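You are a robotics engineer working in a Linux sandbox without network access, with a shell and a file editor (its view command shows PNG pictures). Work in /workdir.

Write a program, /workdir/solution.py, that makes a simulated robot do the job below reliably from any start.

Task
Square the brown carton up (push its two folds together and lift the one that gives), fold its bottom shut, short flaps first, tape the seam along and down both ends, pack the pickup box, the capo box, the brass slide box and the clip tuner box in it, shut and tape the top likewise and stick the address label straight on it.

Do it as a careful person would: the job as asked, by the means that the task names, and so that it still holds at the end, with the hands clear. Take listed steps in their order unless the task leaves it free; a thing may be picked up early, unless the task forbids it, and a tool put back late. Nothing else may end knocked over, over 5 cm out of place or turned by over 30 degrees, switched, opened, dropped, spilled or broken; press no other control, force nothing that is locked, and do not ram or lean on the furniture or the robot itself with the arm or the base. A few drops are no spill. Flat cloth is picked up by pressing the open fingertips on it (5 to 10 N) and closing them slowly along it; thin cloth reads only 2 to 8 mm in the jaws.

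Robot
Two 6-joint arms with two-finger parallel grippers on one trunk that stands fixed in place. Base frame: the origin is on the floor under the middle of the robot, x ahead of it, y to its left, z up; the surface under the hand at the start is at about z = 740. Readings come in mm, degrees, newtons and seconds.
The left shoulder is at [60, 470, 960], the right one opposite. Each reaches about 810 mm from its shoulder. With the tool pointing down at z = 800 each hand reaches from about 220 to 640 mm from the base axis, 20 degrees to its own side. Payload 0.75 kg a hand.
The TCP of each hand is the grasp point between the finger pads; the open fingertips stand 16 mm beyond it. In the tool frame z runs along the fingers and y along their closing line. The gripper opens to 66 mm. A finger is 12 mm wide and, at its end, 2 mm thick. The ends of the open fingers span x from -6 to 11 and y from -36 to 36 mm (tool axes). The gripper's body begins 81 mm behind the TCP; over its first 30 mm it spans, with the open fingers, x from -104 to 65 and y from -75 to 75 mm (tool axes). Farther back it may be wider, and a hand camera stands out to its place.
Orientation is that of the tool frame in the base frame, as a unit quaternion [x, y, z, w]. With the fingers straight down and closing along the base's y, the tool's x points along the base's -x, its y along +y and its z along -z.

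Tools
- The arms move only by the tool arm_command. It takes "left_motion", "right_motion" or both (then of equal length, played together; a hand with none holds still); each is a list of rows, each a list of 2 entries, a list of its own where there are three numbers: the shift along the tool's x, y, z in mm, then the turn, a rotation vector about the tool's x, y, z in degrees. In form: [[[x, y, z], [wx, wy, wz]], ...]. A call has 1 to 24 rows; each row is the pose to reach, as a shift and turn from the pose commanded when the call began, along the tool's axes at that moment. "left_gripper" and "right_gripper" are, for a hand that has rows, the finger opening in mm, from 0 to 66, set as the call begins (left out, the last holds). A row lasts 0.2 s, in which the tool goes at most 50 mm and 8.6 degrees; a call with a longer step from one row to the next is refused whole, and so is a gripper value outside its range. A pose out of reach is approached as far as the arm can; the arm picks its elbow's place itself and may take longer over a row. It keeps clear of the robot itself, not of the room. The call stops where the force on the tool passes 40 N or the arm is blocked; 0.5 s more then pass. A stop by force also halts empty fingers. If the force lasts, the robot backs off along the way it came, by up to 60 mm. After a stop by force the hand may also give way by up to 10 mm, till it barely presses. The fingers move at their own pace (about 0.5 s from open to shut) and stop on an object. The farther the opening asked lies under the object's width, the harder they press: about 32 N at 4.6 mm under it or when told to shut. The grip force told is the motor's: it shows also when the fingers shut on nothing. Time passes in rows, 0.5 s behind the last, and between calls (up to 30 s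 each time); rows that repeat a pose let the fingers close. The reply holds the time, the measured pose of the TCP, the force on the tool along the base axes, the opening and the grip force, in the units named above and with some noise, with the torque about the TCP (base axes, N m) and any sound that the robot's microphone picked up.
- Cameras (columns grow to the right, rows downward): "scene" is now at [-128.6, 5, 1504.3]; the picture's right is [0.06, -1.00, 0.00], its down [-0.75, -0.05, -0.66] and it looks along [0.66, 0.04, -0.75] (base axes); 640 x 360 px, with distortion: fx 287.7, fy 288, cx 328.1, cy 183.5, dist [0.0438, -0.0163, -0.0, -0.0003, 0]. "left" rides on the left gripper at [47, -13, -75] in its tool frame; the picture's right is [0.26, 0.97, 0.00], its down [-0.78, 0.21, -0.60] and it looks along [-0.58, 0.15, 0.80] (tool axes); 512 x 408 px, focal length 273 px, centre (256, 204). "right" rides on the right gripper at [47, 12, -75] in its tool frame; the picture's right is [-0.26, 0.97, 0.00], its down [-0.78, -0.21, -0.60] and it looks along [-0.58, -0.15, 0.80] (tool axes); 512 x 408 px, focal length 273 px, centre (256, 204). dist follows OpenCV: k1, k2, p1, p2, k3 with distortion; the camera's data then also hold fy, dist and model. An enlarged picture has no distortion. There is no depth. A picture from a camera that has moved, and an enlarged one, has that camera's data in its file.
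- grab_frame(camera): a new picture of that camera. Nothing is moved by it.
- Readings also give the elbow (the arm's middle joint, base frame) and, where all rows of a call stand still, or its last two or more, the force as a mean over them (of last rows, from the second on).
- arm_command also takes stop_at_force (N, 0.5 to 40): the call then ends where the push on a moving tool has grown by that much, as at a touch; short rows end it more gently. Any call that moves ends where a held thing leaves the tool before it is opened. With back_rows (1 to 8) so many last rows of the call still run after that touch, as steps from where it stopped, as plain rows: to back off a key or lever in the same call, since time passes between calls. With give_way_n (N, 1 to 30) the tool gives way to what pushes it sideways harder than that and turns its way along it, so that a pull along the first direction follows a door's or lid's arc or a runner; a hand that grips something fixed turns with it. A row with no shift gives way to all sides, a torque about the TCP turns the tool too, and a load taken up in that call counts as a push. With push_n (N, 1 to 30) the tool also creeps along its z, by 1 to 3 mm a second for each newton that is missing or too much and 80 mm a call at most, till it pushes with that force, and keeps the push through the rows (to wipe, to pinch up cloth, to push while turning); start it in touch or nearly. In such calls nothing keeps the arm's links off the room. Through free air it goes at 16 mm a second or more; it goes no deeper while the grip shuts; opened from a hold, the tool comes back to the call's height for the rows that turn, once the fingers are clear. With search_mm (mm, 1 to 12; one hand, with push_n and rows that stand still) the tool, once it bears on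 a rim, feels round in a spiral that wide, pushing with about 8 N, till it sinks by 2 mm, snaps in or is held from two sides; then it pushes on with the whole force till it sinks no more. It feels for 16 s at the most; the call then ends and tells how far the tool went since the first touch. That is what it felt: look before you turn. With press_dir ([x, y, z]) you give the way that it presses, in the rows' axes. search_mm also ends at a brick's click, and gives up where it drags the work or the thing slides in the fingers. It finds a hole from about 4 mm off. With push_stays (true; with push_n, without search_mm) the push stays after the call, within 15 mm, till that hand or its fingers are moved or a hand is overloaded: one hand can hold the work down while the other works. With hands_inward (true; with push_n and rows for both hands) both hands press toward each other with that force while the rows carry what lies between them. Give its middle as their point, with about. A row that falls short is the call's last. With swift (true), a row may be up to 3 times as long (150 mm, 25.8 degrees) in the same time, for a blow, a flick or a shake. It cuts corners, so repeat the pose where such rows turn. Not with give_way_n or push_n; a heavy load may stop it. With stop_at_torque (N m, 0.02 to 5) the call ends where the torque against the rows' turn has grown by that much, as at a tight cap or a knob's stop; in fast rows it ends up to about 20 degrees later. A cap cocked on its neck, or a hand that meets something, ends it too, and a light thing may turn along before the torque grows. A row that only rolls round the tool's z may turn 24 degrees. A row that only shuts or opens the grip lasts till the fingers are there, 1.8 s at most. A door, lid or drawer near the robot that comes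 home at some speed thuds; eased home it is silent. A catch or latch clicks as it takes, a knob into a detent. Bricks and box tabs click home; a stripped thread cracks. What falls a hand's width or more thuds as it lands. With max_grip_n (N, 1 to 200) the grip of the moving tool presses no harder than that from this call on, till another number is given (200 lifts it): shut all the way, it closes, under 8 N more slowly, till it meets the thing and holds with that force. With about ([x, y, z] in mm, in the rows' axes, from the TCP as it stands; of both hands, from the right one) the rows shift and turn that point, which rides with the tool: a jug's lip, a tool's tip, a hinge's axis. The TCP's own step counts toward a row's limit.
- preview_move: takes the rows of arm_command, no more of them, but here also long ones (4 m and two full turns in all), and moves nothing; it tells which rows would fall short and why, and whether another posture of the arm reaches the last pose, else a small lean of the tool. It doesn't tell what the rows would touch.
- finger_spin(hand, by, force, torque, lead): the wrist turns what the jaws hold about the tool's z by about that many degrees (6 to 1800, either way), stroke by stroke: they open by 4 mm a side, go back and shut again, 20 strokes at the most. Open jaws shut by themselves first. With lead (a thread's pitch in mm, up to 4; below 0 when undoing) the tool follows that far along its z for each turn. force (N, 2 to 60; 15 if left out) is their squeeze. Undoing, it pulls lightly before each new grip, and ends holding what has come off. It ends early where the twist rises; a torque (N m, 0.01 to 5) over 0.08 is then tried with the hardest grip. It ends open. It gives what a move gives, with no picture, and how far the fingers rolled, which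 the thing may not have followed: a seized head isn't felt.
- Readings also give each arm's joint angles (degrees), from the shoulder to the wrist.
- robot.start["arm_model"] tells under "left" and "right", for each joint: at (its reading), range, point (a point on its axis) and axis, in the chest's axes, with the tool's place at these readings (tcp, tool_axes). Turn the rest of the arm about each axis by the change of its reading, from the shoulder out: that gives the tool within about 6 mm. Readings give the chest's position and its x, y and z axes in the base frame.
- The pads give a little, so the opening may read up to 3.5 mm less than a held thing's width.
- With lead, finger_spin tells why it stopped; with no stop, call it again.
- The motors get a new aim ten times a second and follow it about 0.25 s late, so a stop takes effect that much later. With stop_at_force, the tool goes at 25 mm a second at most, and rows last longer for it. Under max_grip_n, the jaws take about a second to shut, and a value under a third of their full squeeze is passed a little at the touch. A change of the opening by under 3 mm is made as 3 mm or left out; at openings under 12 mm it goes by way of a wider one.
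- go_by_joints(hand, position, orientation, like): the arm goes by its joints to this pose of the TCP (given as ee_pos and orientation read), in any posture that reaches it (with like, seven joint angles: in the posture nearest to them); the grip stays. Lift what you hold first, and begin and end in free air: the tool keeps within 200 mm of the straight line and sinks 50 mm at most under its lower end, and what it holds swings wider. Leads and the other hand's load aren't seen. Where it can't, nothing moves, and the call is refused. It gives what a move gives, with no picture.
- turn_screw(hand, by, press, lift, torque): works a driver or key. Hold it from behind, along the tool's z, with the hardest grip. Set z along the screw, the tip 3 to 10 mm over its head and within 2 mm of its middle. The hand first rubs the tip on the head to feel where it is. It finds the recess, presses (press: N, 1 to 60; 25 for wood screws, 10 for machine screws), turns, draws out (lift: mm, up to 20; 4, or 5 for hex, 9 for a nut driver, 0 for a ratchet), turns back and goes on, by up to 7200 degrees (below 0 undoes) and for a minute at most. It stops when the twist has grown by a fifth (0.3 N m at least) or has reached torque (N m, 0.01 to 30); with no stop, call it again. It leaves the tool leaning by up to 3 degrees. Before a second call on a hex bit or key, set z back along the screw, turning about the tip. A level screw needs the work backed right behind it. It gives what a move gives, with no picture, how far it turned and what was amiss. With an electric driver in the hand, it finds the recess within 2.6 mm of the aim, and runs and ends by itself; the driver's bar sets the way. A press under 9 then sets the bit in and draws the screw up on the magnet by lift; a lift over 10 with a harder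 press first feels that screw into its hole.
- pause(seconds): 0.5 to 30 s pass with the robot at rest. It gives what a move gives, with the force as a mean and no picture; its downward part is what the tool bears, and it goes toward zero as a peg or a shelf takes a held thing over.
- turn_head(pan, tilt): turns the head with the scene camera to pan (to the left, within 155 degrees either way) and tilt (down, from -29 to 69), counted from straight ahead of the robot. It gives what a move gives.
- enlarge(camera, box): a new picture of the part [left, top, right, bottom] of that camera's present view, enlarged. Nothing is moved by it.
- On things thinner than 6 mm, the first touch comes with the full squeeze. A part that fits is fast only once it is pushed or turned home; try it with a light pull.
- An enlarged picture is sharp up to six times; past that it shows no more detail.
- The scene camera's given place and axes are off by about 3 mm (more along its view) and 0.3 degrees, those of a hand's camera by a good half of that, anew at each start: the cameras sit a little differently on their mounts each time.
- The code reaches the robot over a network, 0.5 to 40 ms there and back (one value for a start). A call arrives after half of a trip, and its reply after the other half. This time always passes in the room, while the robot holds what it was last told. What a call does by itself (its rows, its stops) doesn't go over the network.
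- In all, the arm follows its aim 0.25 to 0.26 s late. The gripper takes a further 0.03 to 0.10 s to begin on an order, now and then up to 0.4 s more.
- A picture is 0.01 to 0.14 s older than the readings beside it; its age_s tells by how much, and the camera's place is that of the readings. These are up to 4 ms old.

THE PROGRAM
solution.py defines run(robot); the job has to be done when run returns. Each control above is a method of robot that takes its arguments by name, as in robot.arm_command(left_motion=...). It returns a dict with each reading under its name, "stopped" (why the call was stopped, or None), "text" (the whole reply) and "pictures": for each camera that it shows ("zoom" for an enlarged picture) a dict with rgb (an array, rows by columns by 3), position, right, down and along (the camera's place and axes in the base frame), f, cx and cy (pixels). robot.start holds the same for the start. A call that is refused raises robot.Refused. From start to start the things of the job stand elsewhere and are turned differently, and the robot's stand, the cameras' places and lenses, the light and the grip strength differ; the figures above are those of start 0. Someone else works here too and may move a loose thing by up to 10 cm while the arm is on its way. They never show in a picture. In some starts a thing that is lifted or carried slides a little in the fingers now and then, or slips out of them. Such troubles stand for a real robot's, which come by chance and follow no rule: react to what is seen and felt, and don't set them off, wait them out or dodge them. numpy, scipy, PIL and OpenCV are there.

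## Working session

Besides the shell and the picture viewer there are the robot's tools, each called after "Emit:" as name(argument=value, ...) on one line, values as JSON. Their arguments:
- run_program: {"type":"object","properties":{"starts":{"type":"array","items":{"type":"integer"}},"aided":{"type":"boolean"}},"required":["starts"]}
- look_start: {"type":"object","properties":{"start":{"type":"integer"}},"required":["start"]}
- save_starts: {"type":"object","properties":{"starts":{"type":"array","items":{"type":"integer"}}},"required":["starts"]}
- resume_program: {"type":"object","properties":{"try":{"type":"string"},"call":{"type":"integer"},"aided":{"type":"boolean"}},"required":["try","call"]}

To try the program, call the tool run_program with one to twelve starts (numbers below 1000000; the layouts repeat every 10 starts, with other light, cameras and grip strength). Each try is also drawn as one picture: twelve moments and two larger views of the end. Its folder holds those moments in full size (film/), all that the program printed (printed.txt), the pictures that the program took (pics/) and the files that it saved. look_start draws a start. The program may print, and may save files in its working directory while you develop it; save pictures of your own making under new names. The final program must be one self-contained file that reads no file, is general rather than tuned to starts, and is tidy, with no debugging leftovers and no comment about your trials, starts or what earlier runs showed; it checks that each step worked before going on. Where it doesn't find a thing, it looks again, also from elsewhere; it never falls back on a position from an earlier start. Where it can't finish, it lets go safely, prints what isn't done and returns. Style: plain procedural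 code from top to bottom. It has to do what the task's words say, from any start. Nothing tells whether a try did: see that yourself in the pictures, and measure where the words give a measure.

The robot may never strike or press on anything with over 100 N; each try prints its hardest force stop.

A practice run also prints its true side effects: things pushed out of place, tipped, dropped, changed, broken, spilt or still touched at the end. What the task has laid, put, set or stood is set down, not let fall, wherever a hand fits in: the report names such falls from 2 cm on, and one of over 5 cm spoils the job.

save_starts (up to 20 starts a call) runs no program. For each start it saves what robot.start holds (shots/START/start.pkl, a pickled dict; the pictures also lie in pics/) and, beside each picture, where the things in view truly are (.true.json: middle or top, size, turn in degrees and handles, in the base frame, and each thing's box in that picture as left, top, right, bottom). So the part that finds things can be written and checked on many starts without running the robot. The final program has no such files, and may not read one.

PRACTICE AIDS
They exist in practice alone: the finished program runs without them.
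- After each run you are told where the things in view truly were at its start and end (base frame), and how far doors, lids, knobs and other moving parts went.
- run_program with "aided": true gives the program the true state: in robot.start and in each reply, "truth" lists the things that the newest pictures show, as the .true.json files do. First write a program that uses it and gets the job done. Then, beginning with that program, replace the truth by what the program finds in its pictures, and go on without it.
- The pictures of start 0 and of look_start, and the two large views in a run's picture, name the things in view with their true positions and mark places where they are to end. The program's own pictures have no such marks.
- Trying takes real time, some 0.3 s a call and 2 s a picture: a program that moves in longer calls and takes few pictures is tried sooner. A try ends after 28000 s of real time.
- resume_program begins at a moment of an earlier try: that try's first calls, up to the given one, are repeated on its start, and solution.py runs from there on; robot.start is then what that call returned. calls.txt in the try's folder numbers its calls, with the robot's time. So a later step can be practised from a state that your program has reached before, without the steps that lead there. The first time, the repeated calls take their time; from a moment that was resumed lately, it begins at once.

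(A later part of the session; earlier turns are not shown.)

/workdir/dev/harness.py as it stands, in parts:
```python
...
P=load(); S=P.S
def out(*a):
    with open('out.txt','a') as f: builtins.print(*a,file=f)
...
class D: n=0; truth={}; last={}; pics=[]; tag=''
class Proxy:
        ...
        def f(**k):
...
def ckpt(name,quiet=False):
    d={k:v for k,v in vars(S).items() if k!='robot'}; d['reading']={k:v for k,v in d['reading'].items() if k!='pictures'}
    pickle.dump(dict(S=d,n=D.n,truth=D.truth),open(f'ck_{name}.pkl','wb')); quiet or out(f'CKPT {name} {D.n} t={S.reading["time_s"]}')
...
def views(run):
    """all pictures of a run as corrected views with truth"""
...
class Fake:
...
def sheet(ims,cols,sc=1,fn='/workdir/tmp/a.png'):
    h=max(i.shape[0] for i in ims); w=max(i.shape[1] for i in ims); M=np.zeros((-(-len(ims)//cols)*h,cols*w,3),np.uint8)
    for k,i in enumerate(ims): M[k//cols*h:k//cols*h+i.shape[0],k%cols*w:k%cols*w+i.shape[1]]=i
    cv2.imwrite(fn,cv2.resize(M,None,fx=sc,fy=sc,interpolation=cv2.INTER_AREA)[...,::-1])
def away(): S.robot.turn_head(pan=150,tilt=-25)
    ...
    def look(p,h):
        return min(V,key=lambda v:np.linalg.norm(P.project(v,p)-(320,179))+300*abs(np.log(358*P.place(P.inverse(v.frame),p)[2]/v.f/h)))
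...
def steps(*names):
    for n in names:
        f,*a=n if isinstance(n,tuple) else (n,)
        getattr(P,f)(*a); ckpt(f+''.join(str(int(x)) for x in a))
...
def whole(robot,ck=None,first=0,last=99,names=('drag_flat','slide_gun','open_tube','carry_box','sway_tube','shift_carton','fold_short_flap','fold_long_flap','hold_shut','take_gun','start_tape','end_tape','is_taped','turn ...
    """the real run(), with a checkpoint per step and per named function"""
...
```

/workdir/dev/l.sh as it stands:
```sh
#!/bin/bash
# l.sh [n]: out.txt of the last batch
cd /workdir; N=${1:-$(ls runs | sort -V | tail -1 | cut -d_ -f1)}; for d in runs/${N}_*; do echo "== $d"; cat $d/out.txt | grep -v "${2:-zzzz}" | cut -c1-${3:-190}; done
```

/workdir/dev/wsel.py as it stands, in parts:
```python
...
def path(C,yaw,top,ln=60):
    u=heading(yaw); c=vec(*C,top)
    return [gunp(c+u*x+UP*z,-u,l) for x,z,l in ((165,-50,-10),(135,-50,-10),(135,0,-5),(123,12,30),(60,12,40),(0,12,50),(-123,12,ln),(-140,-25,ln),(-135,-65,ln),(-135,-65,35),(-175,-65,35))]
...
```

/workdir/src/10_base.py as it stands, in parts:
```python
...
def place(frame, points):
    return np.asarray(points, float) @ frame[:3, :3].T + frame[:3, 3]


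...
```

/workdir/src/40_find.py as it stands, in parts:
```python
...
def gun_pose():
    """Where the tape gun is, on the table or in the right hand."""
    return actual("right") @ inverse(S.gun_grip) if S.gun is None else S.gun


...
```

```bash
cd /workdir && sed -n 1,40p src/60_square.py; cat src/65_flaps.py; ls runs | sort -V | tail -14
```

```text
# ---------------------------------------------------------------- squaring the carton up

def see_tube():
    found = seek(find_tube, vec(430, 20, TABLE + 60))
    need(found is not None, "the carton was not found")
    fold, angle = found[:2]
    left, right = min(0, WIDTH * cos(angle)), max(0, WIDTH * cos(angle)) + LENGTH
    S.blocks["carton"] = block(fold @ pose(X * (left + right) / 2), (right - left + 4, TUBE, WIDTH * sin(angle) + 7))
    return fold, angle


def at_folds(fold, angle, squeeze=0.0, off=vec(0, 0, 0)):
    """The left fingertips at the crease of the left fold, the right fingers against the fold that is to rise."""
    yaw, u = bearing(fold[:, 0]), fold[:3, 0]
    slant = pointing(yaw + np.interp(angle, (40, 85), (25, 0)), 43 + angle / 32) @ turn(UP, 90)
    up_wall = vec(cos(angle), 0, sin(angle)) * np.interp(angle, (30, 50), (0, 8))
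    left = tip_at(place(fold, vec(-4, 0, 3.5) + up_wall + off * (-1, 1, 1)), slant)
    over = np.interp(angle, (55, 90), (0, 1))
    rising = vec(LENGTH + 3 + WIDTH * cos(angle) + 9 * over, 0, max(2, WIDTH * sin(angle) - 6))
    right = tip_at(place(fold, rising + off), pointing(yaw + 180, 12 - 27 * over))
    return {"left": (left, u * squeeze), "right": (right, -u * squeeze - UP * 4.5 * over)}


def move_both(stations, **options):
    return move(**{hand: [station[hand] for station in stations] for hand in HANDS}, **options)


def fingertips(hand):
    return place(actual(hand), TIP)


def on_top_wall(hand, fold, angle, height=0.0, force=0.0):
    """A hand's open fingertips on the lying tube's upper wall, near its own end of it."""
    along, tool = (45, (0, 25)) if hand == "left" else (212, (180, 30))
    point = place(fold, (along + WIDTH * cos(angle), 0, 6 + WIDTH * sin(angle) + height))
    return tip_at(point, pointing(bearing(fold[:, 0]) + tool[0], tool[1])), -UP * force




# ---------------------------------------------------------------- folding the flaps

def see_carton(rim, stages=STAGES):
    seen = see_standing(rim, stages) or see_standing(rim)
    need(seen is not None, "the carton is no longer standing where it can be seen")
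    return seen


def at(frame, tool, force=np.zeros(3)):
    """A waypoint that is given in a frame of the carton."""
    return frame @ tool, frame[:3, :3] @ force


def folded(flap, angle):
    """The direction from a flap's hinge to its edge."""
    return UP * cos(angle) + INWARD[flap] * sin(angle)


def short_flap_ramp(flap, angle):
    """Shut fingers whose sloping side bears on a short flap's edge, so that pressing down folds it in."""
    lean = np.interp(angle, (40, 100), (48, 0))
    side = max(angle, lean + 22)
    rotation = axes(Y * 0.45 - folded(flap, lean) * 0.89, folded(flap, lean + 90) * -INWARD[flap][0])
    hinge = vec(0, 25, -4) - INWARD[flap] * 119
    return tip_at(hinge + FLAP * folded(flap, angle) - 28 * folded(flap, side) - 3 * folded(flap, side + 90), rotation)


def fold_short_flap(top, flap, start, end):
    first = short_flap_ramp(flap, start)
    travel("right", top @ shifted(first, vec(0, -40, 70)), 0)
    move(right=[top @ shifted(first, UP * z) for z in (25, 8)], step=15)
    stopped = move(right=[at(top, short_flap_ramp(flap, angle), INWARD[flap] * 1.5 - UP * 4)
                          for angle in range(start, end + 1, 5)], step=8, hold=1)
    nudge("right", UP * 60, UP * 160 - top[:3, 1] * 50, step=20)
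    return stopped


def short_flap_hold(height, back=0):
    """Open fingers that hold both short flaps down, clear of the front flap's way."""
    tilt = 32 + height / 12
    rotation = axes(Y * 0.3 - folded(RIGHT, tilt) * 0.954, -folded(RIGHT, tilt + 90))
    rotation = rotation if rotation[1, 0] < 0 else rotation @ turn(UP, 180)
    return tip_at(vec(58 - back, 54, height - 4) + 34.5 * folded(RIGHT, tilt + 90), rotation)


def long_flap_ramp(flap, angle, height=0.0):
    """Shut fingers that lie across a long flap's edge, always with the same spot, so that they do not drag it."""
    rotation = pointing(115, np.interp(angle, (30, 90), (95, 45)))
    edge = vec(72, -WIDTH / 2, height) + FLAP * folded(FRONT, angle)
    return pose(0, turn(UP, 180 * (flap == BACK))) @ pose(edge - rotation @ vec(14, 0, -5), rotation)


def fold_long_flap(top, flap, start, hold_short):
    """Fold a long flap right down and let it come back; for the first part, hold the short flaps under it."""
    hand = "right" if flap == FRONT else "left"
    travel(hand, top @ long_flap_ramp(flap, start, 45), 0)
    if hold_short:
        travel("left", top @ short_flap_hold(160, 60), 66)
        move(left=[top @ short_flap_hold(*where) for where in ((105, 25), (70, 5), (35, 0))]
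             + [at(top, short_flap_hold(0), -UP * 6)], step=10)
    down = [at(top, long_flap_ramp(flap, angle), -UP * (5 + angle / 40)) for angle in [*range(start, 90, 5), 93]]
    first = max(1, (45 - start) // 5)
    stopped = move(**{hand: [top @ long_flap_ramp(flap, start, 8)] + down[:first]}, step=8, hold=1)
    if hold_short:
        move(left=[top @ short_flap_hold(*where) for where in ((50, 0), (110, 25), (170, 120))], step=20)
    if not stopped and lag(hand)[2] < 14:
        back = [at(top, long_flap_ramp(flap, angle), UP * (40 - angle) / 12) for angle in range(85, 39, -5)]
        move(**{hand: down[first:] + down[-1:] + back}, step=8)
    nudge(hand, UP * 60, UP * 70 - top[:3, :3] @ INWARD[flap] * 70)


def on_flap(flap, angle, along):
    """The point of a long flap that a fingertip follows as it presses the flap down."""
    return X * along - INWARD[flap] * WIDTH / 2 + 58 * folded(flap, angle) + 2 * folded(flap, angle - 90)


def seam_hold(angle, height=0.0):
    """Open fingers with one tip on the back flap; when that is down, the other is on the front flap."""
    return tip_at(on_flap(BACK, angle, -60) + vec(0, -28, height), pointing(0, 45))


def hold_shut(top):
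    """Press both long flaps down, and leave the left hand on them."""
    front = {angle: tip_at(on_flap(FRONT, angle, 60), pointing(115, 42)) for angle in range(30, 91, 10)}
    travel("right", top @ shifted(front[30], vec(0, -15, 55)), 0)
    travel("left", top @ seam_hold(30, 55), 56)
    move(right=[at(top, front[angle], UP * (30 - angle) / 10) for angle in front], step=8, hold=1)
    move(left=[at(top, seam_hold(angle), UP * (30 - angle) / 7) for angle in front], step=8, hold=1)
    move(left=at(top, seam_hold(90), -UP * 11), right=top @ shifted(front[90], vec(0, -10, 50)), step=8)
    S.busy.add("left")
    rim = top[2, 3] - TABLE
    S.blocks["carton"] = block(shifted(top, -UP * rim), (LENGTH + 6, WIDTH + 6, rim + 5))
    park("right")


def shift_carton(top, angles):
    """Pinch an upright flap and draw the carton over the table, as far toward the work place as the arm can."""
    start, rim, ways = flat_pose(*top[:2, 3], bearing(top[:, 0])), top[2, 3] - TABLE, []
    for flap in [flap for flap in (FRONT, BACK, LEFT, RIGHT) if abs(angles[flap]) < 15]:
        edge = UP * (rim - 2) - INWARD[flap] * (LENGTH, WIDTH, 0) / 2 + (FLAP - 26) * folded(flap, angles[flap])
        for share, hand, end, pitch in product((1, 0.6, 0.3), HANDS, (90, -90), (0, 20, 40)):
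            held = tip_at(edge, pointing(bearing(INWARD[flap]) + end, pitch))
            way = [between(start, S.work, t) @ held for t in np.linspace(0, share, 6)]
            way = [shifted(way[0], UP * 55), *way, shifted(way[-1], UP * 55)]
            ways.append((share + min(path_joints(hand, way)[1], 12) / 12, hand, way))
    _, hand, way = max(ways, key=lambda entry: entry[0])
    travel(hand, way[0], 44)
    if not move(**{hand: way[1]}, step=10):
        grip(hand, 0)
        move(**{hand: [shifted(tool, UP * 2) for tool in way[1:-1]]}, step=10, swing=3, hold=1)
        grip(hand, 44)
    nudge(hand, UP * 55)


def off_work_place(top):
    return np.linalg.norm(top[:2, 3] - S.work[:2, 3]) > 22 or abs(wrap(bearing(top[:, 0]) - bearing(S.work[:, 0]))) > 6


def shut_flaps(rim):
    """Fold the short flaps, then the long ones, looking after each one; the left hand ends holding them shut."""
    for _ in range(14):
        park(*HANDS)
        top, angles = see_carton(rim)
        short = min(RIGHT, LEFT, key=lambda flap: angles[flap] > 45)
        if off_work_place(top) and np.abs(angles).min() < 15:
            shift_carton(top, angles)
        elif angles[short] < 45:
            fold_short_flap(top, short, int(max(angles[short] - 5, 0)), 120 if rim == BOTTOM_UP else 105)
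        elif angles[FRONT] < 27:
            fold_long_flap(top, FRONT, int(angles[FRONT]), hold_short=True)
        elif angles[BACK] < 27:
            fold_long_flap(top, BACK, int(angles[BACK]), hold_short=False)
        else:
            hold_shut(top)
            return
    raise Failed("the flaps could not be shut")
108_start119
109_start120
109_start121
110_start122
110_start123
110_start124
110_start125
110_start126
110_start127
110_start128
110_start129
110_start132
110_start138
111_start125
```

```bash
cd /workdir && cat > tmp/drop.py <<'EOF'
import sys; sys.path.insert(0,'/workdir/dev')
from harness import *
def dropper(robot,share=None,times=1):
    """practice only: open the fingers part-way through the gun's travel"""
    rng=np.random.default_rng(int(abs(robot.start['left_ee_pos'][0]*10+robot.start['right_ee_pos'][1]*1000)))
    share=rng.uniform(.15,1) if share is None else share
    play=P.play; left=[times]
    def w(steps,grips,options):
        names=[f.name for f in traceback.extract_stack()]
        if left[0] and S.gun is None and 'tape_seam' in names and names[-2]=='travel' and 'right' in steps and len(steps['right'])>8:
            left[0]-=1; r=steps['right']; k=min(int(len(r)*share),len(r)-2)
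            play({'right':r[:k]},{},{}); G=P.gun_pose(); out('DROP share',round(share,2),'of',len(r),'roll at',P.place(G,P.ROLL_AT),'x',G[:3,0],'z',G[:3,2])
            play({'right':r[k:k+1]*3},{'right':30},{}); play({'right':r[k:k+1]*3},{'right':0},{})
            return play({'right':r[k+1:]},{},{})
        return play(steps,grips,options)
    P.play=w
EOF
cat > solution.py <<'EOF'
import sys; sys.path.insert(0,'/workdir/dev'); sys.path.insert(0,'/workdir/tmp')
from harness import *
from drop import dropper
def run(robot):
    dropper(robot)
    lg=P.let_go
    class Stop(BaseException): pass
    def let_go():
        lg(); ckpt(f'{D.n}_dropped')
        D.tag='peek'; P.look(P.vec(500,-300,760),620); out({k:v for k,v in D.last.get('tape gun',{}).items() if k!='box'})
        raise Stop()
    P.let_go=let_go
    try: whole(robot,last=4,gaze=False)
    except Stop: pass
    away()
EOF
```

```text
(no output)
```

Emit:
run_program(starts=[200,201,202,203,204,205,206,207,208,209], aided=true)

```text
start 200: the program ran to its end; ended at 366 s after 252 calls; force stops 0; side effects: none; picture: runs/112_start200/film.png
truly, at the start (base frame, mm): brown carton middle [452.0, 88.0, 742.0], turned -81.0 degrees; pickup box middle [623.0, 274.0, 758.0], turned -42.0 degrees; brown carton inside top [408.0, 81.0, 828.0], turned -81.0 degrees; capo box middle [549.0, -303.0, 753.0], turned 35.0 degrees; brass slide box middle [366.0, 305.0, 757.0], turned -17.0 degrees; clip tuner box middle [388.0, -270.0, 755.0], turned 7.0 degrees; address label middle [460.0, 448.0, 815.0], turned -105.0 degrees; brown carton left bottom flap middle [358.0, 109.0, 749.0], turned to 0.0 degrees (shut 90.0, open 0.0); brown carton left wall middle [447.0, 122.0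, 749.0], turned to 2.0 degrees (shut 90.0, open 0.0); brown carton front bottom flap middle [359.0, 74.0, 742.0], turned to 0.0 degrees (shut 90.0, open 0.0); brown carton back bottom flap middle [385.0, -94.0, 752.0], turned to 0.0 degrees (shut 90.0, open 0.0); brown carton left top flap middle [536.0, 136.0, 749.0], turned to 0.0 degrees (shut 90.0, open 0.0); brown carton front top flap middle [545.0, 102.0, 742.0], turned to 0.0 degrees (shut 90.0, open 0.0); label feeder middle [485.0, 441.0, 777.0], turned -105.0 degrees; brown carton back wall middle [477.0, -80.0, 752.0], turned to 178.0 degrees (shut 90.0, open 0.0); brown carton back top flap middle [570.0, -66.0, 752.0], turned to 0.0 degrees (shut 90.0, open 0.0)
truly, at the end (base frame, mm): brown carton middle [452.0, 88.0, 742.0], turned -81.0 degrees; pickup box middle [623.0, 274.0, 758.0], turned -42.0 degrees; brown carton inside top [408.0, 81.0, 828.0], turned -81.0 degrees; capo box middle [549.0, -303.0, 753.0], turned 35.0 degrees; brass slide box middle [370.0, 299.0, 757.0], turned -14.0 degrees; clip tuner box middle [388.0, -270.0, 755.0], turned 7.0 degrees; red tape gun middle [515.0, -443.0, 769.0], turned 5.0 degrees
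truly, parts that move: brown carton left bottom flap turns from 90 (shut) to 0 (open) degrees: 0 at the start, 0 to 0 on the way, 0 at the end; brown carton left wall turns from 90 (shut) to 0 (open) degrees: 2 at the start, 2 to 2 on the way, 2 at the end; brown carton front bottom flap turns from 90 (shut) to 0 (open) degrees: 0 at the start, 0 to 0 on the way, 0 at the end; brown carton back bottom flap turns from 90 (shut) to 0 (open) degrees: 0 at the start, 0 to 0 on the way, 0 at the end; brown carton left top flap turns from 90 (shut) to 0 (open) degrees: 0 at the start, 0 to 0 on the way, 0 at the end; brown carton front top flap turns from 90 (shut) to 0 (open) degrees: 0 at the start, 0 to 0 on the way, 0 at the end; brown carton back wall turns from 90 (shut) to 0 (open) degrees: 178 at the start, 178 to 178 on the way, 178 at the end; brown carton back top flap turns from 90 (shut) to 0 (open) degrees: 0 at the start, 0 to 0 on the way, 0 at the end

start 201: the program ran to its end; ended at 611 s after 279 calls; force stops 0; side effects: none; picture: runs/112_start201/film.png
truly, at the start (base frame, mm): pickup box middle [364.0, 333.0, 758.0], turned -177.0 degrees; brown carton inside top [355.0, 149.0, 828.0], turned -119.0 degrees; capo box middle [449.0, -220.0, 753.0], turned 6.0 degrees; brass slide box middle [232.0, 295.0, 757.0], turned -11.0 degrees; clip tuner box middle [233.0, -230.0, 755.0], turned -13.0 degrees; address label middle [399.0, 473.0, 815.0], turned -66.0 degrees; brown carton back wall middle [313.0, -21.0, 752.0], turned to 178.0 degrees (shut 90.0, open 0.0); brown carton back bottom flap middle [230.0, 24.0, 752.0], turned to 0.0 degrees (shut 90.0, open 0.0); brown carton back top flap middle [395.0,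 -66.0, 752.0], turned to 0.0 degrees (shut 90.0, open 0.0); brown carton front bottom flap middle [312.0, 173.0, 742.0], turned to 0.0 degrees (shut 90.0, open 0.0); brown carton left wall middle [411.0, 159.0, 749.0], turned to 2.0 degrees (shut 90.0, open 0.0); brown carton left bottom flap middle [332.0, 202.0, 749.0], turned to 0.0 degrees (shut 90.0, open 0.0); brown carton front top flap middle [477.0, 83.0, 742.0], turned to 0.0 degrees (shut 90.0, open 0.0); label feeder middle [422.0, 483.0, 777.0], turned -66.0 degrees; brown carton left top flap middle [490.0, 116.0, 749.0], turned to 0.0 degrees (shut 90.0, open 0.0)
truly, at the end (base frame, mm): brown carton middle [344.0, -138.0, 876.0], turned -36.0 degrees; pickup box middle [298.0, 355.0, 758.0], turned -45.0 degrees; capo box middle [481.0, -285.0, 753.0], turned 0.0 degrees; clip tuner box middle [259.0, -283.0, 755.0], turned 179.0 degrees; address label middle [399.0, 473.0, 815.0], turned -66.0 degrees; label feeder middle [422.0, 483.0, 777.0], turned -66.0 degrees; brown carton front bottom flap middle [364.0, -111.0, 953.0], turned to 52.6 degrees (shut 90.0, open 0.0)
truly, parts that move: brown carton back wall turns from 90 (shut) to 0 (open) degrees: 178 at the start, 45 to 178 on the way, 90.2 at the end; brown carton back bottom flap turns from 90 (shut) to 0 (open) degrees: 0 at the start, -1.5 to 90.3 on the way, 52.7 at the end; brown carton back top flap turns from 90 (shut) to 0 (open) degrees: 0 at the start, -1 to 3.5 on the way, 2 at the end; brown carton front bottom flap turns from 90 (shut) to 0 (open) degrees: 0 at the start, 0 to 90.3 on the way, 52.6 at the end; brown carton left wall turns from 90 (shut) to 0 (open) degrees: 2 at the start, 2 to 135 on the way, 89.8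 at the end; brown carton left bottom flap turns from 90 (shut) to 0 (open) degrees: 0 at the start, 0 to 121.4 on the way, 87.6 at the end; brown carton front top flap turns from 90 (shut) to 0 (open) degrees: 0 at the start, -2.7 to 3.3 on the way, -0.1 at the end; brown carton left top flap turns from 90 (shut) to 0 (open) degrees: 0 at the start, 0 to 0 on the way, 0 at the end

start 202: the program ran to its end; ended at 563 s after 259 calls; force stops 0; side effects: none; picture: runs/112_start202/film.png
truly, at the start (base frame, mm): pickup box middle [352.0, 341.0, 758.0], turned -57.0 degrees; brown carton inside top [377.0, 80.0, 828.0], turned -101.0 degrees; capo box middle [453.0, -356.0, 753.0], turned -169.0 degrees; brass slide box middle [680.0, 151.0, 757.0], turned -177.0 degrees; clip tuner box middle [350.0, -269.0, 755.0], turned -77.0 degrees; address label middle [565.0, 333.0, 815.0], turned -66.0 degrees; brown carton left bottom flap middle [338.0, 123.0, 749.0], turned to 0.0 degrees (shut 90.0, open 0.0); brown carton left wall middle [427.0, 106.0, 749.0], turned to 2.0 degrees (shut 90.0, open 0.0); brown carton front bottom flap middle [328.0, 89.0, 742.0], turned to 0.0 degrees (shut 90.0, open 0.0); brown carton back bottom flap middle [297.0, -78.0, 752.0], turned to 0.0 degrees (shut 90.0, open 0.0); brown carton left top flap middle [515.0, 90.0, 749.0], turned to 0.0 degrees (shut 90.0, open 0.0); brown carton back wall middle [389.0, -95.0, 752.0], turned to 178.0 degrees (shut 90.0, open 0.0); brown carton front top flap middle [513.0, 54.0, 742.0], turned to 0.0 degrees (shut 90.0, open 0.0); label feeder middle [589.0, 344.0, 777.0], turned -66.0 degrees; brown carton back top flap middle [482.0, -113.0, 752.0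], turned to 0.0 degrees (shut 90.0, open 0.0)
truly, at the end (base frame, mm): brown carton middle [344.0, -133.0, 876.0], turned -39.0 degrees; capo box middle [453.0, -356.0, 753.0], turned -169.0 degrees; brass slide box middle [642.0, 240.0, 757.0], turned -136.0 degrees; clip tuner box middle [337.0, -298.0, 755.0], turned 180.0 degrees; brown carton front bottom flap middle [365.0, -106.0, 953.0], turned to 52.6 degrees (shut 90.0, open 0.0)
truly, parts that move: brown carton left bottom flap turns from 90 (shut) to 0 (open) degrees: 0 at the start, 0 to 120.5 on the way, 87.7 at the end; brown carton left wall turns from 90 (shut) to 0 (open) degrees: 2 at the start, 2 to 135 on the way, 89.7 at the end; brown carton front bottom flap turns from 90 (shut) to 0 (open) degrees: 0 at the start, 0 to 90.3 on the way, 52.6 at the end; brown carton back bottom flap turns from 90 (shut) to 0 (open) degrees: 0 at the start, -2.3 to 90.3 on the way, 52.6 at the end; brown carton left top flap turns from 90 (shut) to 0 (open) degrees: 0 at the start, 0 to 0 on the way, -0 at the end; brown carton back wall turns from 90 (shut) to 0 (open) degrees: 178 at the start, 45 to 178 on the way, 90.3 at the end; brown carton front top flap turns from 90 (shut) to 0 (open) degrees: 0 at the start, -2 to 2.5 on the way, 1.3 at the end; brown carton back top flap turns from 90 (shut) to 0 (open) degrees: 0 at the start, -3.5 to 3.3 on the way, 1.1 at the end

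start 203: the program ran to its end; ended at 602 s after 292 calls; force stops 0; side effects: none; picture: runs/112_start203/film.png
truly, at the start (base frame, mm): brown carton middle [440.0, 135.0, 742.0], turned -90.0 degrees; pickup box middle [465.0, 320.0, 758.0], turned -2.0 degrees; brown carton inside top [395.0, 135.0, 828.0], turned -90.0 degrees; capo box middle [465.0, -218.0, 753.0], turned 2.0 degrees; brass slide box middle [353.0, 358.0, 757.0], turned -42.0 degrees; clip tuner box middle [340.0, -225.0, 755.0], turned 4.0 degrees; address label middle [475.0, 440.0, 815.0], turned -90.0 degrees; brown carton back bottom flap middle [346.0, -35.0, 752.0], turned to 0.0 degrees (shut 90.0, open 0.0); brown carton back wall middle [440.0, -35.0, 752.0], turned to 178.0 degrees (shut 90.0, open 0.0); brown carton front bottom flap middle [346.0, 135.0, 742.0], turned to 0.0 degrees (shut 90.0, open 0.0); brown carton left bottom flap middle [350.0, 170.0, 749.0], turned to 0.0 degrees (shut 90.0, open 0.0); brown carton back top flap middle [534.0, -35.0, 752.0], turned to 0.0 degrees (shut 90.0, open 0.0); brown carton left wall middle [440.0, 170.0, 749.0], turned to 2.0 degrees (shut 90.0, open 0.0); label feeder middle [501.0, 440.0, 777.0], turned -90.0 degrees; brown carton front top flap middle [534.0, 135.0, 742.0], turned to 0.0 degrees (shut 90.0, open 0.0); brown carton left top flap middle [530.0, 170.0, 749.0], turned to 0.0 degrees (shut 90.0, open 0.0)
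truly, at the end (base frame, mm): brown carton middle [339.0, -125.0, 876.0], turned -40.0 degrees; capo box middle [340.0, -320.0, 753.0], turned 0.0 degrees; brass slide box middle [317.0, 324.0, 757.0], turned -44.0 degrees; clip tuner box middle [298.0, -460.0, 755.0], turned 45.0 degrees; brown carton front bottom flap middle [362.0, -99.0, 953.0], turned to 52.5 degrees (shut 90.0, open 0.0)
truly, parts that move: brown carton back bottom flap turns from 90 (shut) to 0 (open) degrees: 0 at the start, -1.5 to 90.3 on the way, 52.6 at the end; brown carton back wall turns from 90 (shut) to 0 (open) degrees: 178 at the start, 45 to 178 on the way, 90.1 at the end; brown carton front bottom flap turns from 90 (shut) to 0 (open) degrees: 0 at the start, 0 to 90.3 on the way, 52.5 at the end; brown carton left bottom flap turns from 90 (shut) to 0 (open) degrees: 0 at the start, 0 to 118.8 on the way, 87.5 at the end; brown carton back top flap turns from 90 (shut) to 0 (open) degrees: 0 at the start, -1.8 to 4.2 on the way, 1.1 at the end; brown carton left wall turns from 90 (shut) to 0 (open) degrees: 2 at the start, 2 to 135 on the way, 89.9 at the end; brown carton front top flap turns from 90 (shut) to 0 (open) degrees: 0 at the start, -2.2 to 5.5 on the way, 1.2 at the end; brown carton left top flap turns from 90 (shut) to 0 (open) degrees: 0 at the start, 0 to 0 on the way, 0 at the end

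start 204: the program ran to its end; ended at 166 s after 96 calls; force stops 0; side effects: none; picture: runs/112_start204/film.png
truly, at the start (base frame, mm): brown carton middle [371.0, 102.0, 742.0], turned -91.0 degrees; pickup box middle [402.0, 328.0, 758.0], turned -12.0 degrees; brown carton inside top [326.0, 102.0, 828.0], turned -91.0 degrees; capo box middle [461.0, -228.0, 753.0], turned 4.0 degrees; brass slide box middle [346.0, 428.0, 757.0], turned 152.0 degrees; clip tuner box middle [343.0, -226.0, 755.0], turned 158.0 degrees; address label middle [558.0, 421.0, 815.0], turned -120.0 degrees; brown carton back bottom flap middle [274.0, -67.0, 752.0], turned to 0.0 degrees (shut 90.0, open 0.0); brown carton back wall middle [368.0, -68.0, 752.0], turned to 178.0 degrees (shut 90.0, open 0.0); brown carton front bottom flap middle [277.0, 103.0, 742.0], turned to 0.0 degrees (shut 90.0, open 0.0); brown carton back top flap middle [461.0, -70.0, 752.0], turned to 0.0 degrees (shut 90.0, open 0.0); brown carton left bottom flap middle [281.0, 138.0, 749.0], turned to 0.0 degrees (shut 90.0, open 0.0); brown carton left wall middle [371.0, 137.0, 749.0], turned to 2.0 degrees (shut 90.0, open 0.0); label feeder middle [580.0, 408.0, 777.0], turned -120.0 degrees; brown carton front top flap middle [465.0, 100.0, 742.0], turned to 0.0 degrees (shut 90.0, open 0.0); brown carton left top flap middle [461.0, 135.0, 749.0], turned to 0.0 degrees (shut 90.0, open 0.0)
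truly, at the end (base frame, mm): pickup box middle [402.0, 328.0, 758.0], turned -12.0 degrees; brown carton inside top [326.0, 102.0, 828.0], turned -91.0 degrees; capo box middle [461.0, -228.0, 753.0], turned 4.0 degrees; clip tuner box middle [343.0, -226.0, 755.0], turned 158.0 degrees; address label middle [558.0, 421.0, 815.0], turned -120.0 degrees; red tape gun middle [497.0, -397.0, 769.0], turned 21.0 degrees
truly, parts that move: brown carton back bottom flap turns from 90 (shut) to 0 (open) degrees: 0 at the start, 0 to 0 on the way, 0 at the end; brown carton back wall turns from 90 (shut) to 0 (open) degrees: 178 at the start, 178 to 178 on the way, 178 at the end; brown carton front bottom flap turns from 90 (shut) to 0 (open) degrees: 0 at the start, 0 to 0 on the way, 0 at the end; brown carton back top flap turns from 90 (shut) to 0 (open) degrees: 0 at the start, 0 to 0 on the way, 0 at the end; brown carton left bottom flap turns from 90 (shut) to 0 (open) degrees: 0 at the start, 0 to 0 on the way, 0 at the end; brown carton left wall turns from 90 (shut) to 0 (open) degrees: 2 at the start, 2 to 2 on the way, 2 at the end; brown carton front top flap turns from 90 (shut) to 0 (open) degrees: 0 at the start, 0 to 0 on the way, 0 at the end; brown carton left top flap turns from 90 (shut) to 0 (open) degrees: 0 at the start, 0 to 0 on the way, 0 at the end

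start 205: the program ran to its end; ended at 726 s after 343 calls; force stops 0; side effects: none; picture: runs/112_start205/film.png
truly, at the start (base frame, mm): brown carton middle [490.0, 135.0, 742.0], turned -90.0 degrees; pickup box middle [515.0, 320.0, 758.0], turned -2.0 degrees; brown carton inside top [445.0, 135.0, 828.0], turned -90.0 degrees; capo box middle [515.0, -218.0, 753.0], turned 2.0 degrees; brass slide box middle [379.0, 356.0, 757.0], turned -10.0 degrees; clip tuner box middle [390.0, -225.0, 755.0], turned 4.0 degrees; address label middle [525.0, 440.0, 815.0], turned -90.0 degrees; label feeder middle [551.0, 440.0, 777.0], turned -90.0 degrees; brown carton left wall middle [490.0, 170.0, 749.0], turned to 2.0 degrees (shut 90.0, open 0.0); brown carton left bottom flap middle [400.0, 170.0, 749.0], turned to 0.0 degrees (shut 90.0, open 0.0); brown carton back bottom flap middle [396.0, -35.0, 752.0], turned to 0.0 degrees (shut 90.0, open 0.0); brown carton left top flap middle [580.0, 170.0, 749.0], turned to 0.0 degrees (shut 90.0, open 0.0); brown carton front bottom flap middle [396.0, 135.0, 742.0], turned to 0.0 degrees (shut 90.0, open 0.0); brown carton front top flap middle [584.0, 135.0, 742.0], turned to 0.0 degrees (shut 90.0, open 0.0); brown carton back wall middle [490.0, -35.0, 752.0], turned to 178.0 degrees (shut 90.0, open 0.0); brown carton back top flap middle [584.0, -35.0, 752.0], turned to 0.0 degrees (shut 90.0, open 0.0)
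truly, at the end (base frame, mm): brown carton middle [344.0, -136.0, 876.0], turned -34.0 degrees; pickup box middle [557.0, 321.0, 758.0], turned 97.0 degrees; capo box middle [402.0, -318.0, 753.0], turned 0.0 degrees; brass slide box middle [358.0, 320.0, 757.0], turned -82.0 degrees; clip tuner box middle [401.0, -478.0, 755.0], turned 1.0 degrees; address label middle [525.0, 440.0, 815.0], turned -90.0 degrees; brown carton front bottom flap middle [363.0, -107.0, 953.0], turned to 52.6 degrees (shut 90.0, open 0.0); label feeder middle [551.0, 440.0, 777.0], turned -90.0 degrees
truly, parts that move: brown carton left wall turns from 90 (shut) to 0 (open) degrees: 2 at the start, 2 to 135 on the way, 89.8 at the end; brown carton left bottom flap turns from 90 (shut) to 0 (open) degrees: 0 at the start, 0 to 120.2 on the way, 87.5 at the end; brown carton back bottom flap turns from 90 (shut) to 0 (open) degrees: 0 at the start, -2 to 90.3 on the way, 52.6 at the end; brown carton left top flap turns from 90 (shut) to 0 (open) degrees: 0 at the start, 0 to 0.2 on the way, 0.1 at the end; brown carton front bottom flap turns from 90 (shut) to 0 (open) degrees: 0 at the start, 0 to 90.3 on the way, 52.6 at the end; brown carton front top flap turns from 90 (shut) to 0 (open) degrees: 0 at the start, -3.3 to 3.6 on the way, 1.3 at the end; brown carton back wall turns from 90 (shut) to 0 (open) degrees: 178 at the start, 45 to 178 on the way, 90.2 at the end; brown carton back top flap turns from 90 (shut) to 0 (open) degrees: 0 at the start, -1.8 to 3.4 on the way, 0.5 at the end

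start 206: the program ran to its end; ended at 558 s after 260 calls; force stops 0; side effects: none; picture: runs/112_start206/film.png
truly, at the start (base frame, mm): pickup box middle [508.0, 316.0, 758.0], turned 30.0 degrees; brown carton inside top [432.0, 107.0, 828.0], turned -96.0 degrees; capo box middle [403.0, -223.0, 753.0], turned -11.0 degrees; brass slide box middle [394.0, 286.0, 757.0], turned -25.0 degrees; clip tuner box middle [306.0, -239.0, 755.0], turned -98.0 degrees; address label middle [440.0, 471.0, 815.0], turned -74.0 degrees; brown carton back bottom flap middle [366.0, -57.0, 752.0], turned to 0.0 degrees (shut 90.0, open 0.0); brown carton left bottom flap middle [390.0, 147.0, 749.0], turned to 0.0 degrees (shut 90.0, open 0.0); brown carton back wall middle [459.0, -67.0, 752.0], turned to 178.0 degrees (shut 90.0, open 0.0); brown carton front bottom flap middle [383.0, 112.0, 742.0], turned to 0.0 degrees (shut 90.0, open 0.0); brown carton left wall middle [480.0, 137.0, 749.0], turned to 2.0 degrees (shut 90.0, open 0.0); brown carton back top flap middle [552.0, -76.0, 752.0], turned to 0.0 degrees (shut 90.0, open 0.0); label feeder middle [465.0, 478.0, 777.0], turned -74.0 degrees; brown carton left top flap middle [569.0, 128.0, 749.0], turned to 0.0 degrees (shut 90.0, open 0.0); brown carton front top flap middle [570.0, 93.0, 742.0], turned to 0.0 degrees (shut 90.0, open 0.0)
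truly, at the end (base frame, mm): brown carton middle [354.0, -134.0, 876.0], turned -37.0 degrees; pickup box middle [562.0, 319.0, 758.0], turned 90.0 degrees; capo box middle [399.0, -278.0, 753.0], turned 180.0 degrees; brass slide box middle [323.0, 229.0, 757.0], turned -95.0 degrees; clip tuner box middle [298.0, -280.0, 755.0], turned 180.0 degrees; address label middle [440.0, 471.0, 815.0], turned -74.0 degrees; label feeder middle [465.0, 478.0, 777.0], turned -74.0 degrees; brown carton front bottom flap middle [374.0, -107.0, 953.0], turned to 52.6 degrees (shut 90.0, open 0.0)
truly, parts that move: brown carton back bottom flap turns from 90 (shut) to 0 (open) degrees: 0 at the start, -2.3 to 90.3 on the way, 52.6 at the end; brown carton left bottom flap turns from 90 (shut) to 0 (open) degrees: 0 at the start, 0 to 119.3 on the way, 87.6 at the end; brown carton back wall turns from 90 (shut) to 0 (open) degrees: 178 at the start, 45 to 178 on the way, 90.2 at the end; brown carton front bottom flap turns from 90 (shut) to 0 (open) degrees: 0 at the start, 0 to 90.3 on the way, 52.6 at the end; brown carton left wall turns from 90 (shut) to 0 (open) degrees: 2 at the start, 2 to 135 on the way, 89.8 at the end; brown carton back top flap turns from 90 (shut) to 0 (open) degrees: 0 at the start, -2.4 to 3 on the way, 0.7 at the end; brown carton left top flap turns from 90 (shut) to 0 (open) degrees: 0 at the start, 0 to 0 on the way, -0 at the end; brown carton front top flap turns from 90 (shut) to 0 (open) degrees: 0 at the start, -1.5 to 3 on the way, 1.3 at the end

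start 207: the program ran to its end; ended at 596 s after 298 calls; force stops 0; side effects: none; picture: runs/112_start207/film.png
truly, at the start (base frame, mm): brown carton middle [390.0, 135.0, 742.0], turned -90.0 degrees; pickup box middle [314.0, 406.0, 758.0], turned -5.0 degrees; brown carton inside top [345.0, 135.0, 828.0], turned -90.0 degrees; capo box middle [415.0, -218.0, 753.0], turned 2.0 degrees; brass slide box middle [384.0, 296.0, 757.0], turned 150.0 degrees; clip tuner box middle [290.0, -225.0, 755.0], turned 4.0 degrees; address label middle [425.0, 440.0, 815.0], turned -90.0 degrees; brown carton back bottom flap middle [296.0, -35.0, 752.0], turned to 0.0 degrees (shut 90.0, open 0.0); label feeder middle [451.0, 440.0, 777.0], turned -90.0 degrees; brown carton back wall middle [390.0, -35.0, 752.0], turned to 178.0 degrees (shut 90.0, open 0.0); brown carton front bottom flap middle [296.0, 135.0, 742.0], turned to 0.0 degrees (shut 90.0, open 0.0); brown carton left bottom flap middle [300.0, 170.0, 749.0], turned to 0.0 degrees (shut 90.0, open 0.0); brown carton left wall middle [390.0, 170.0, 749.0], turned to 2.0 degrees (shut 90.0, open 0.0); brown carton back top flap middle [484.0, -35.0, 752.0], turned to 0.0 degrees (shut 90.0, open 0.0); brown carton left top flap middle [480.0, 170.0, 749.0], turned to 0.0 degrees (shut 90.0, open 0.0); brown carton front top flap middle [484.0, 135.0, 742.0], turned to 0.0 degrees (shut 90.0, open 0.0)
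truly, at the end (base frame, mm): brown carton middle [339.0, -129.0, 876.0], turned -39.0 degrees; pickup box middle [295.0, 446.0, 758.0], turned 2.0 degrees; capo box middle [277.0, -318.0, 753.0], turned -1.0 degrees; brass slide box middle [257.0, 366.0, 757.0], turned 90.0 degrees; clip tuner box middle [297.0, -476.0, 755.0], turned 0.0 degrees; address label middle [425.0, 440.0, 815.0], turned -90.0 degrees; label feeder middle [451.0, 440.0, 777.0], turned -90.0 degrees; brown carton front bottom flap middle [360.0, -103.0, 953.0], turned to 52.5 degrees (shut 90.0, open 0.0); red tape gun middle [537.0, -371.0, 769.0], turned -78.0 degrees
truly, parts that move: brown carton back bottom flap turns from 90 (shut) to 0 (open) degrees: 0 at the start, -2.1 to 90.3 on the way, 52.5 at the end; brown carton back wall turns from 90 (shut) to 0 (open) degrees: 178 at the start, 45 to 178 on the way, 90.1 at the end; brown carton front bottom flap turns from 90 (shut) to 0 (open) degrees: 0 at the start, 0 to 90.3 on the way, 52.5 at the end; brown carton left bottom flap turns from 90 (shut) to 0 (open) degrees: 0 at the start, 0 to 118.4 on the way, 87.5 at the end; brown carton left wall turns from 90 (shut) to 0 (open) degrees: 2 at the start, 2 to 135 on the way, 89.9 at the end; brown carton back top flap turns from 90 (shut) to 0 (open) degrees: 0 at the start, -3.8 to 3.7 on the way, 0.8 at the end; brown carton left top flap turns from 90 (shut) to 0 (open) degrees: 0 at the start, 0 to 0 on the way, 0 at the end; brown carton front top flap turns from 90 (shut) to 0 (open) degrees: 0 at the start, -1.5 to 2.9 on the way, 1.4 at the end

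start 208: the program ran to its end; ended at 595 s after 281 calls; force stops 0; side effects: parcel gun on the floor; picture: runs/112_start208/film.png
truly, at the start (base frame, mm): pickup box middle [365.0, 320.0, 758.0], turned -2.0 degrees; brown carton inside top [295.0, 135.0, 828.0], turned -90.0 degrees; capo box middle [365.0, -218.0, 753.0], turned 2.0 degrees; brass slide box middle [241.0, 356.0, 757.0], turned -155.0 degrees; clip tuner box middle [240.0, -225.0, 755.0], turned 4.0 degrees; address label middle [375.0, 440.0, 815.0], turned -90.0 degrees; brown carton back bottom flap middle [246.0, -35.0, 752.0], turned to 0.0 degrees (shut 90.0, open 0.0); brown carton back wall middle [340.0, -35.0, 752.0], turned to 178.0 degrees (shut 90.0, open 0.0); label feeder middle [401.0, 440.0, 777.0], turned -90.0 degrees; brown carton front bottom flap middle [246.0, 135.0, 742.0], turned to 0.0 degrees (shut 90.0, open 0.0); brown carton back top flap middle [434.0, -35.0, 752.0], turned to 0.0 degrees (shut 90.0, open 0.0); brown carton left bottom flap middle [250.0, 170.0, 749.0], turned to 0.0 degrees (shut 90.0, open 0.0); brown carton left wall middle [340.0, 170.0, 749.0], turned to 2.0 degrees (shut 90.0, open 0.0); brown carton front top flap middle [434.0, 135.0, 742.0], turned to 0.0 degrees (shut 90.0, open 0.0); brown carton left top flap middle [430.0, 170.0, 749.0], turned to 0.0 degrees (shut 90.0, open 0.0); red tape gun middle [364.0, -356.0, 769.0], turned 10.0 degrees
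truly, at the end (base frame, mm): brown carton middle [339.0, -135.0, 876.0], turned -37.0 degrees; pickup box middle [436.0, 318.0, 758.0], turned 180.0 degrees; capo box middle [538.0, -280.0, 753.0], turned 1.0 degrees; clip tuner box middle [257.0, -280.0, 755.0], turned 0.0 degrees; address label middle [375.0, 440.0, 815.0], turned -90.0 degrees; label feeder middle [401.0, 440.0, 777.0], turned -90.0 degrees; brown carton front bottom flap middle [360.0, -108.0, 953.0], turned to 52.7 degrees (shut 90.0, open 0.0)
truly, parts that move: brown carton back bottom flap turns from 90 (shut) to 0 (open) degrees: 0 at the start, -2 to 90.3 on the way, 52.6 at the end; brown carton back wall turns from 90 (shut) to 0 (open) degrees: 178 at the start, 45 to 178 on the way, 90.5 at the end; brown carton front bottom flap turns from 90 (shut) to 0 (open) degrees: 0 at the start, 0 to 90.3 on the way, 52.7 at the end; brown carton back top flap turns from 90 (shut) to 0 (open) degrees: 0 at the start, -3.1 to 3.8 on the way, 0.5 at the end; brown carton left bottom flap turns from 90 (shut) to 0 (open) degrees: 0 at the start, 0 to 119.7 on the way, 87.8 at the end; brown carton left wall turns from 90 (shut) to 0 (open) degrees: 2 at the start, 2 to 135 on the way, 89.5 at the end; brown carton front top flap turns from 90 (shut) to 0 (open) degrees: 0 at the start, -1.7 to 2.8 on the way, 1.7 at the end; brown carton left top flap turns from 90 (shut) to 0 (open) degrees: 0 at the start, 0 to 0 on the way, 0 at the end

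start 209: the program ran to its end; ended at 241 s after 155 calls; force stops 0; side effects: none; picture: runs/112_start209/film.png
truly, at the start (base frame, mm): pickup box middle [424.0, 334.0, 758.0], turned 10.0 degrees; brown carton inside top [382.0, 97.0, 828.0], turned -91.0 degrees; capo box middle [505.0, -228.0, 753.0], turned 5.0 degrees; brass slide box middle [318.0, 352.0, 757.0], turned 159.0 degrees; clip tuner box middle [310.0, -243.0, 755.0], turned -8.0 degrees; address label middle [582.0, 398.0, 815.0], turned -91.0 degrees; brown carton back bottom flap middle [331.0, -72.0, 752.0], turned to 0.0 degrees (shut 90.0, open 0.0); brown carton back wall middle [425.0, -73.0, 752.0], turned to 178.0 degrees (shut 90.0, open 0.0); brown carton back top flap middle [519.0, -74.0, 752.0], turned to 0.0 degrees (shut 90.0, open 0.0); brown carton front bottom flap middle [333.0, 98.0, 742.0], turned to 0.0 degrees (shut 90.0, open 0.0); brown carton left bottom flap middle [337.0, 133.0, 749.0], turned to 0.0 degrees (shut 90.0, open 0.0); brown carton left wall middle [427.0, 132.0, 749.0], turned to 2.0 degrees (shut 90.0, open 0.0); brown carton left top flap middle [517.0, 131.0, 749.0], turned to 0.0 degrees (shut 90.0, open 0.0); brown carton front top flap middle [520.0, 96.0, 742.0], turned to 0.0 degrees (shut 90.0, open 0.0); label feeder middle [608.0, 397.0, 777.0], turned -91.0 degrees; red tape gun middle [530.0, -394.0, 769.0], turned 24.0 degrees
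truly, at the end (base frame, mm): brown carton middle [427.0, 97.0, 742.0], turned -91.0 degrees; pickup box middle [442.0, 406.0, 758.0], turned 90.0 degrees; brown carton inside top [382.0, 97.0, 828.0], turned -91.0 degrees; capo box middle [505.0, -228.0, 753.0], turned 5.0 degrees; brass slide box middle [301.0, 354.0, 757.0], turned 89.0 degrees; clip tuner box middle [321.0, -282.0, 755.0], turned 179.0 degrees
truly, parts that move: brown carton back bottom flap turns from 90 (shut) to 0 (open) degrees: 0 at the start, 0 to 0 on the way, 0 at the end; brown carton back wall turns from 90 (shut) to 0 (open) degrees: 178 at the start, 178 to 178 on the way, 178 at the end; brown carton back top flap turns from 90 (shut) to 0 (open) degrees: 0 at the start, 0 to 0 on the way, 0 at the end; brown carton front bottom flap turns from 90 (shut) to 0 (open) degrees: 0 at the start, 0 to 0 on the way, 0 at the end; brown carton left bottom flap turns from 90 (shut) to 0 (open) degrees: 0 at the start, 0 to 0 on the way, 0 at the end; brown carton left wall turns from 90 (shut) to 0 (open) degrees: 2 at the start, 2 to 2 on the way, 2 at the end; brown carton left top flap turns from 90 (shut) to 0 (open) degrees: 0 at the start, 0 to 0 on the way, 0 at the end; brown carton front top flap turns from 90 (shut) to 0 (open) degrees: 0 at the start, 0 to 0 on the way, 0 at the end
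```

```bash
cd /workdir && dev/l.sh "" zzzz 330
```

```text
== runs/112_start200
71 s2 79:(brass ) 94:(brass ) 107:(brass ) 122:(brass ) 135:(brass ) 150:(brass ) 163:(brass ) 176:(brass ) 189:(brass ) 204:(brass ) 217:(brass ) 232:(brass ) EXC square_carton>clear_zone  @[452  88] -81.0
Trouble in the step 'square the carton up': no room could be made for the carton.
CKPT 250_dropped 250 t=363.2
{}
== runs/112_start201
70 s2 78:(pickup) 101:(capo) 123:(clip t) 146:drag_flat 155:drag_flat 164:open_tube(14)=[(385,92,740|-80.1) 95.04] 182:sway_tube(146) 191:sway_tube(145)  @[402 -58] -80.0
197 s3 
DROP share 0.52 of 53 roll at [ 569.4 -422.8  989.9] x [ 0.2 -0.9 -0.3] z [-0.6 -0.3  0.7]
210 s4 213:short(0) 221:short(2) 229:long(3) 242:long(1) 252:hold_shut 258:take_gun EXC <lambda>>seal>tape_seam>need  @[ 344 -137] -36.0
Trouble in the step 'shut and tape its bottom': the tape gun slipped out of the fingers.
CKPT 277_dropped 277 t=607.9
{}
== runs/112_start202
71 s2 79:(pickup) 101:(brass ) 123:(clip t) 144:open_tube(14)=[(387,89,740|-80.8) 96.28] 162:sway_tube(146) 171:sway_tube(145)  @[407 -46] -78.0
177 s3 
DROP share 0.44 of 86 roll at [ 600.2 -413.7 1200.6] x [0.5 0.4 0.7] z [-0.8  0.1  0.5]
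  [249] heard : thud
190 s4 193:short(0) 201:short(2) 209:long(3) 222:long(1) 232:hold_shut 238:take_gun EXC <lambda>>seal>tape_seam>need  @[ 344 -132] -39.0
Trouble in the step 'shut and tape its bottom': the tape gun slipped out of the fingers.
CKPT 257_dropped 257 t=560.0
{}
== runs/112_start203
71 s2 79:(pickup) 104:(capo) 126:(brass ) 148:(clip t) 169:drag_flat 178:open_tube(14)=[(391,100,740|-80.5) 90.59] 196:sway_tube(146) 205:sway_tube(145)  @[409 -39] -81.0
211 s3 
DROP share 0.77 of 49 roll at [ 595.3 -373.6 1003.6] x [ 0.2 -0.7 -0.7] z [-0.7 -0.6  0.4]
224 s4 227:short(0) 235:short(2) 243:long(3) 256:long(1) 266:hold_shut 272:take_gun EXC <lambda>>seal>tape_seam>need  @[ 340 -125] -40.0
Trouble in the step 'shut and tape its bottom': the tape gun slipped out of the fingers.
CKPT 290_dropped 290 t=599.7
{}
== runs/112_start204
71 s2 EXC square_carton>survey>locate>need  @[371 102] -91.0
Trouble in the step 'square the carton up': the label was not found.
CKPT 94_dropped 94 t=163.6
{}
== runs/112_start205
71 s2 79:(pickup) 101:(capo) 123:(brass ) 149:(clip t) 170:open_tube(14)=None 186:(pickup) 209:drag_flat 218:open_tube(15)=[(381,88,740|-79.9) 95.67] 236:sway_tube(146) 245:sway_tube(145)  @[402 -57] -79.0
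251 s3 
DROP share 0.79 of 67 roll at [ 558.7 -162.8 1096.7] x [-0.3  0.3 -0.9] z [-0.7 -0.7 -0. ]
264 s4 267:short(0) 275:short(2) 283:long(3) 296:long(1) 306:hold_shut 312:take_gun EXC <lambda>>seal>tape_seam>need  @[ 345 -134] -35.0
Trouble in the step 'shut and tape its bottom': the tape gun slipped out of the fingers.
CKPT 341_dropped 341 t=722.8
{}
== runs/112_start206
71 s2 79:(pickup) 101:(capo) 125:(clip t) 146:open_tube(14)=[(388,92,740|-80.3) 93.98] 164:sway_tube(146) 173:sway_tube(145)  @[406 -42] -79.0
179 s3 
DROP share 0.79 of 47 roll at [ 610.4 -336.2  998.7] x [ 0.1 -0.6 -0.8] z [-0.7 -0.6  0.4]
192 s4 195:short(0) 203:short(2) 211:long(3) 224:long(1) 234:hold_shut 240:take_gun EXC <lambda>>seal>tape_seam>need  @[ 354 -135] -37.0
Trouble in the step 'shut and tape its bottom': the tape gun slipped out of the fingers.
CKPT 258_dropped 258 t=555.1
{}
== runs/112_start207
71 s2 79:(pickup) 101:(capo) 123:(brass ) 132:(brass ) 154:(clip t) 175:drag_flat 184:open_tube(14)=[(388,96,740|-83.2) 90.98] 202:sway_tube(146) 211:sway_tube(145)  @[394 -26] -82.0
217 s3 
DROP share 0.38 of 48 roll at [ 566.9 -444.6  969.3] x [ 0.6 -0.8  0.2] z [-0.5 -0.2  0.8]
  [288] heard : thud
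230 s4 233:short(0) 241:short(2) 249:long(3) 262:long(1) 272:hold_shut 278:take_gun EXC <lambda>>seal>tape_seam>need  @[ 339 -129] -39.0
Trouble in the step 'shut and tape its bottom': the tape gun slipped out of the fingers.
CKPT 296_dropped 296 t=592.9
{}
== runs/112_start208
71 s2 79:(pickup) 104:(capo) 126:(clip t) 149:drag_flat 158:open_tube(14)=[(385,87,740|-81.2) 96.50] 176:sway_tube(146) 185:sway_tube(145)  @[400 -51] -79.0
191 s3 
DROP share 0.21 of 49 roll at [ 525.6 -391.9  930.5] x [ 0.8 -0.4  0.3] z [-0.4 -0.1  0.9]
  [271] heard : thud
  [272] heard : thud, thud
204 s4 207:short(0) 215:short(2) 223:long(3) 236:long(1) 246:hold_shut 253:slide_gun 252:take_gun EXC <lambda>>seal>tape_seam>need  @[ 337 -137] -37.0
Trouble in the step 'shut and tape its bottom': the tape gun slipped out of the fingers.
CKPT 279_dropped 279 t=592.6
{}
== runs/112_start209
71 s2 79:(pickup) 102:(brass ) 125:(clip t) EXC square_carton>clear_zone  @[427  97] -91.0
Trouble in the step 'square the carton up': no room could be made for the carton.
CKPT 153_dropped 153 t=237.7
{}
```

```bash
cd /workdir && cat > tmp/v.py <<'EOF'
import sys; sys.path.insert(0,'/workdir/dev')
from harness import *
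ims=[]
for n in (201,202,203,205,206,207):
    V=views(f'112_start{n}'); ims.append(V[-1].rgb)
sheet(ims,2)
EOF
python tmp/v.py
```

```text
(no output)
```

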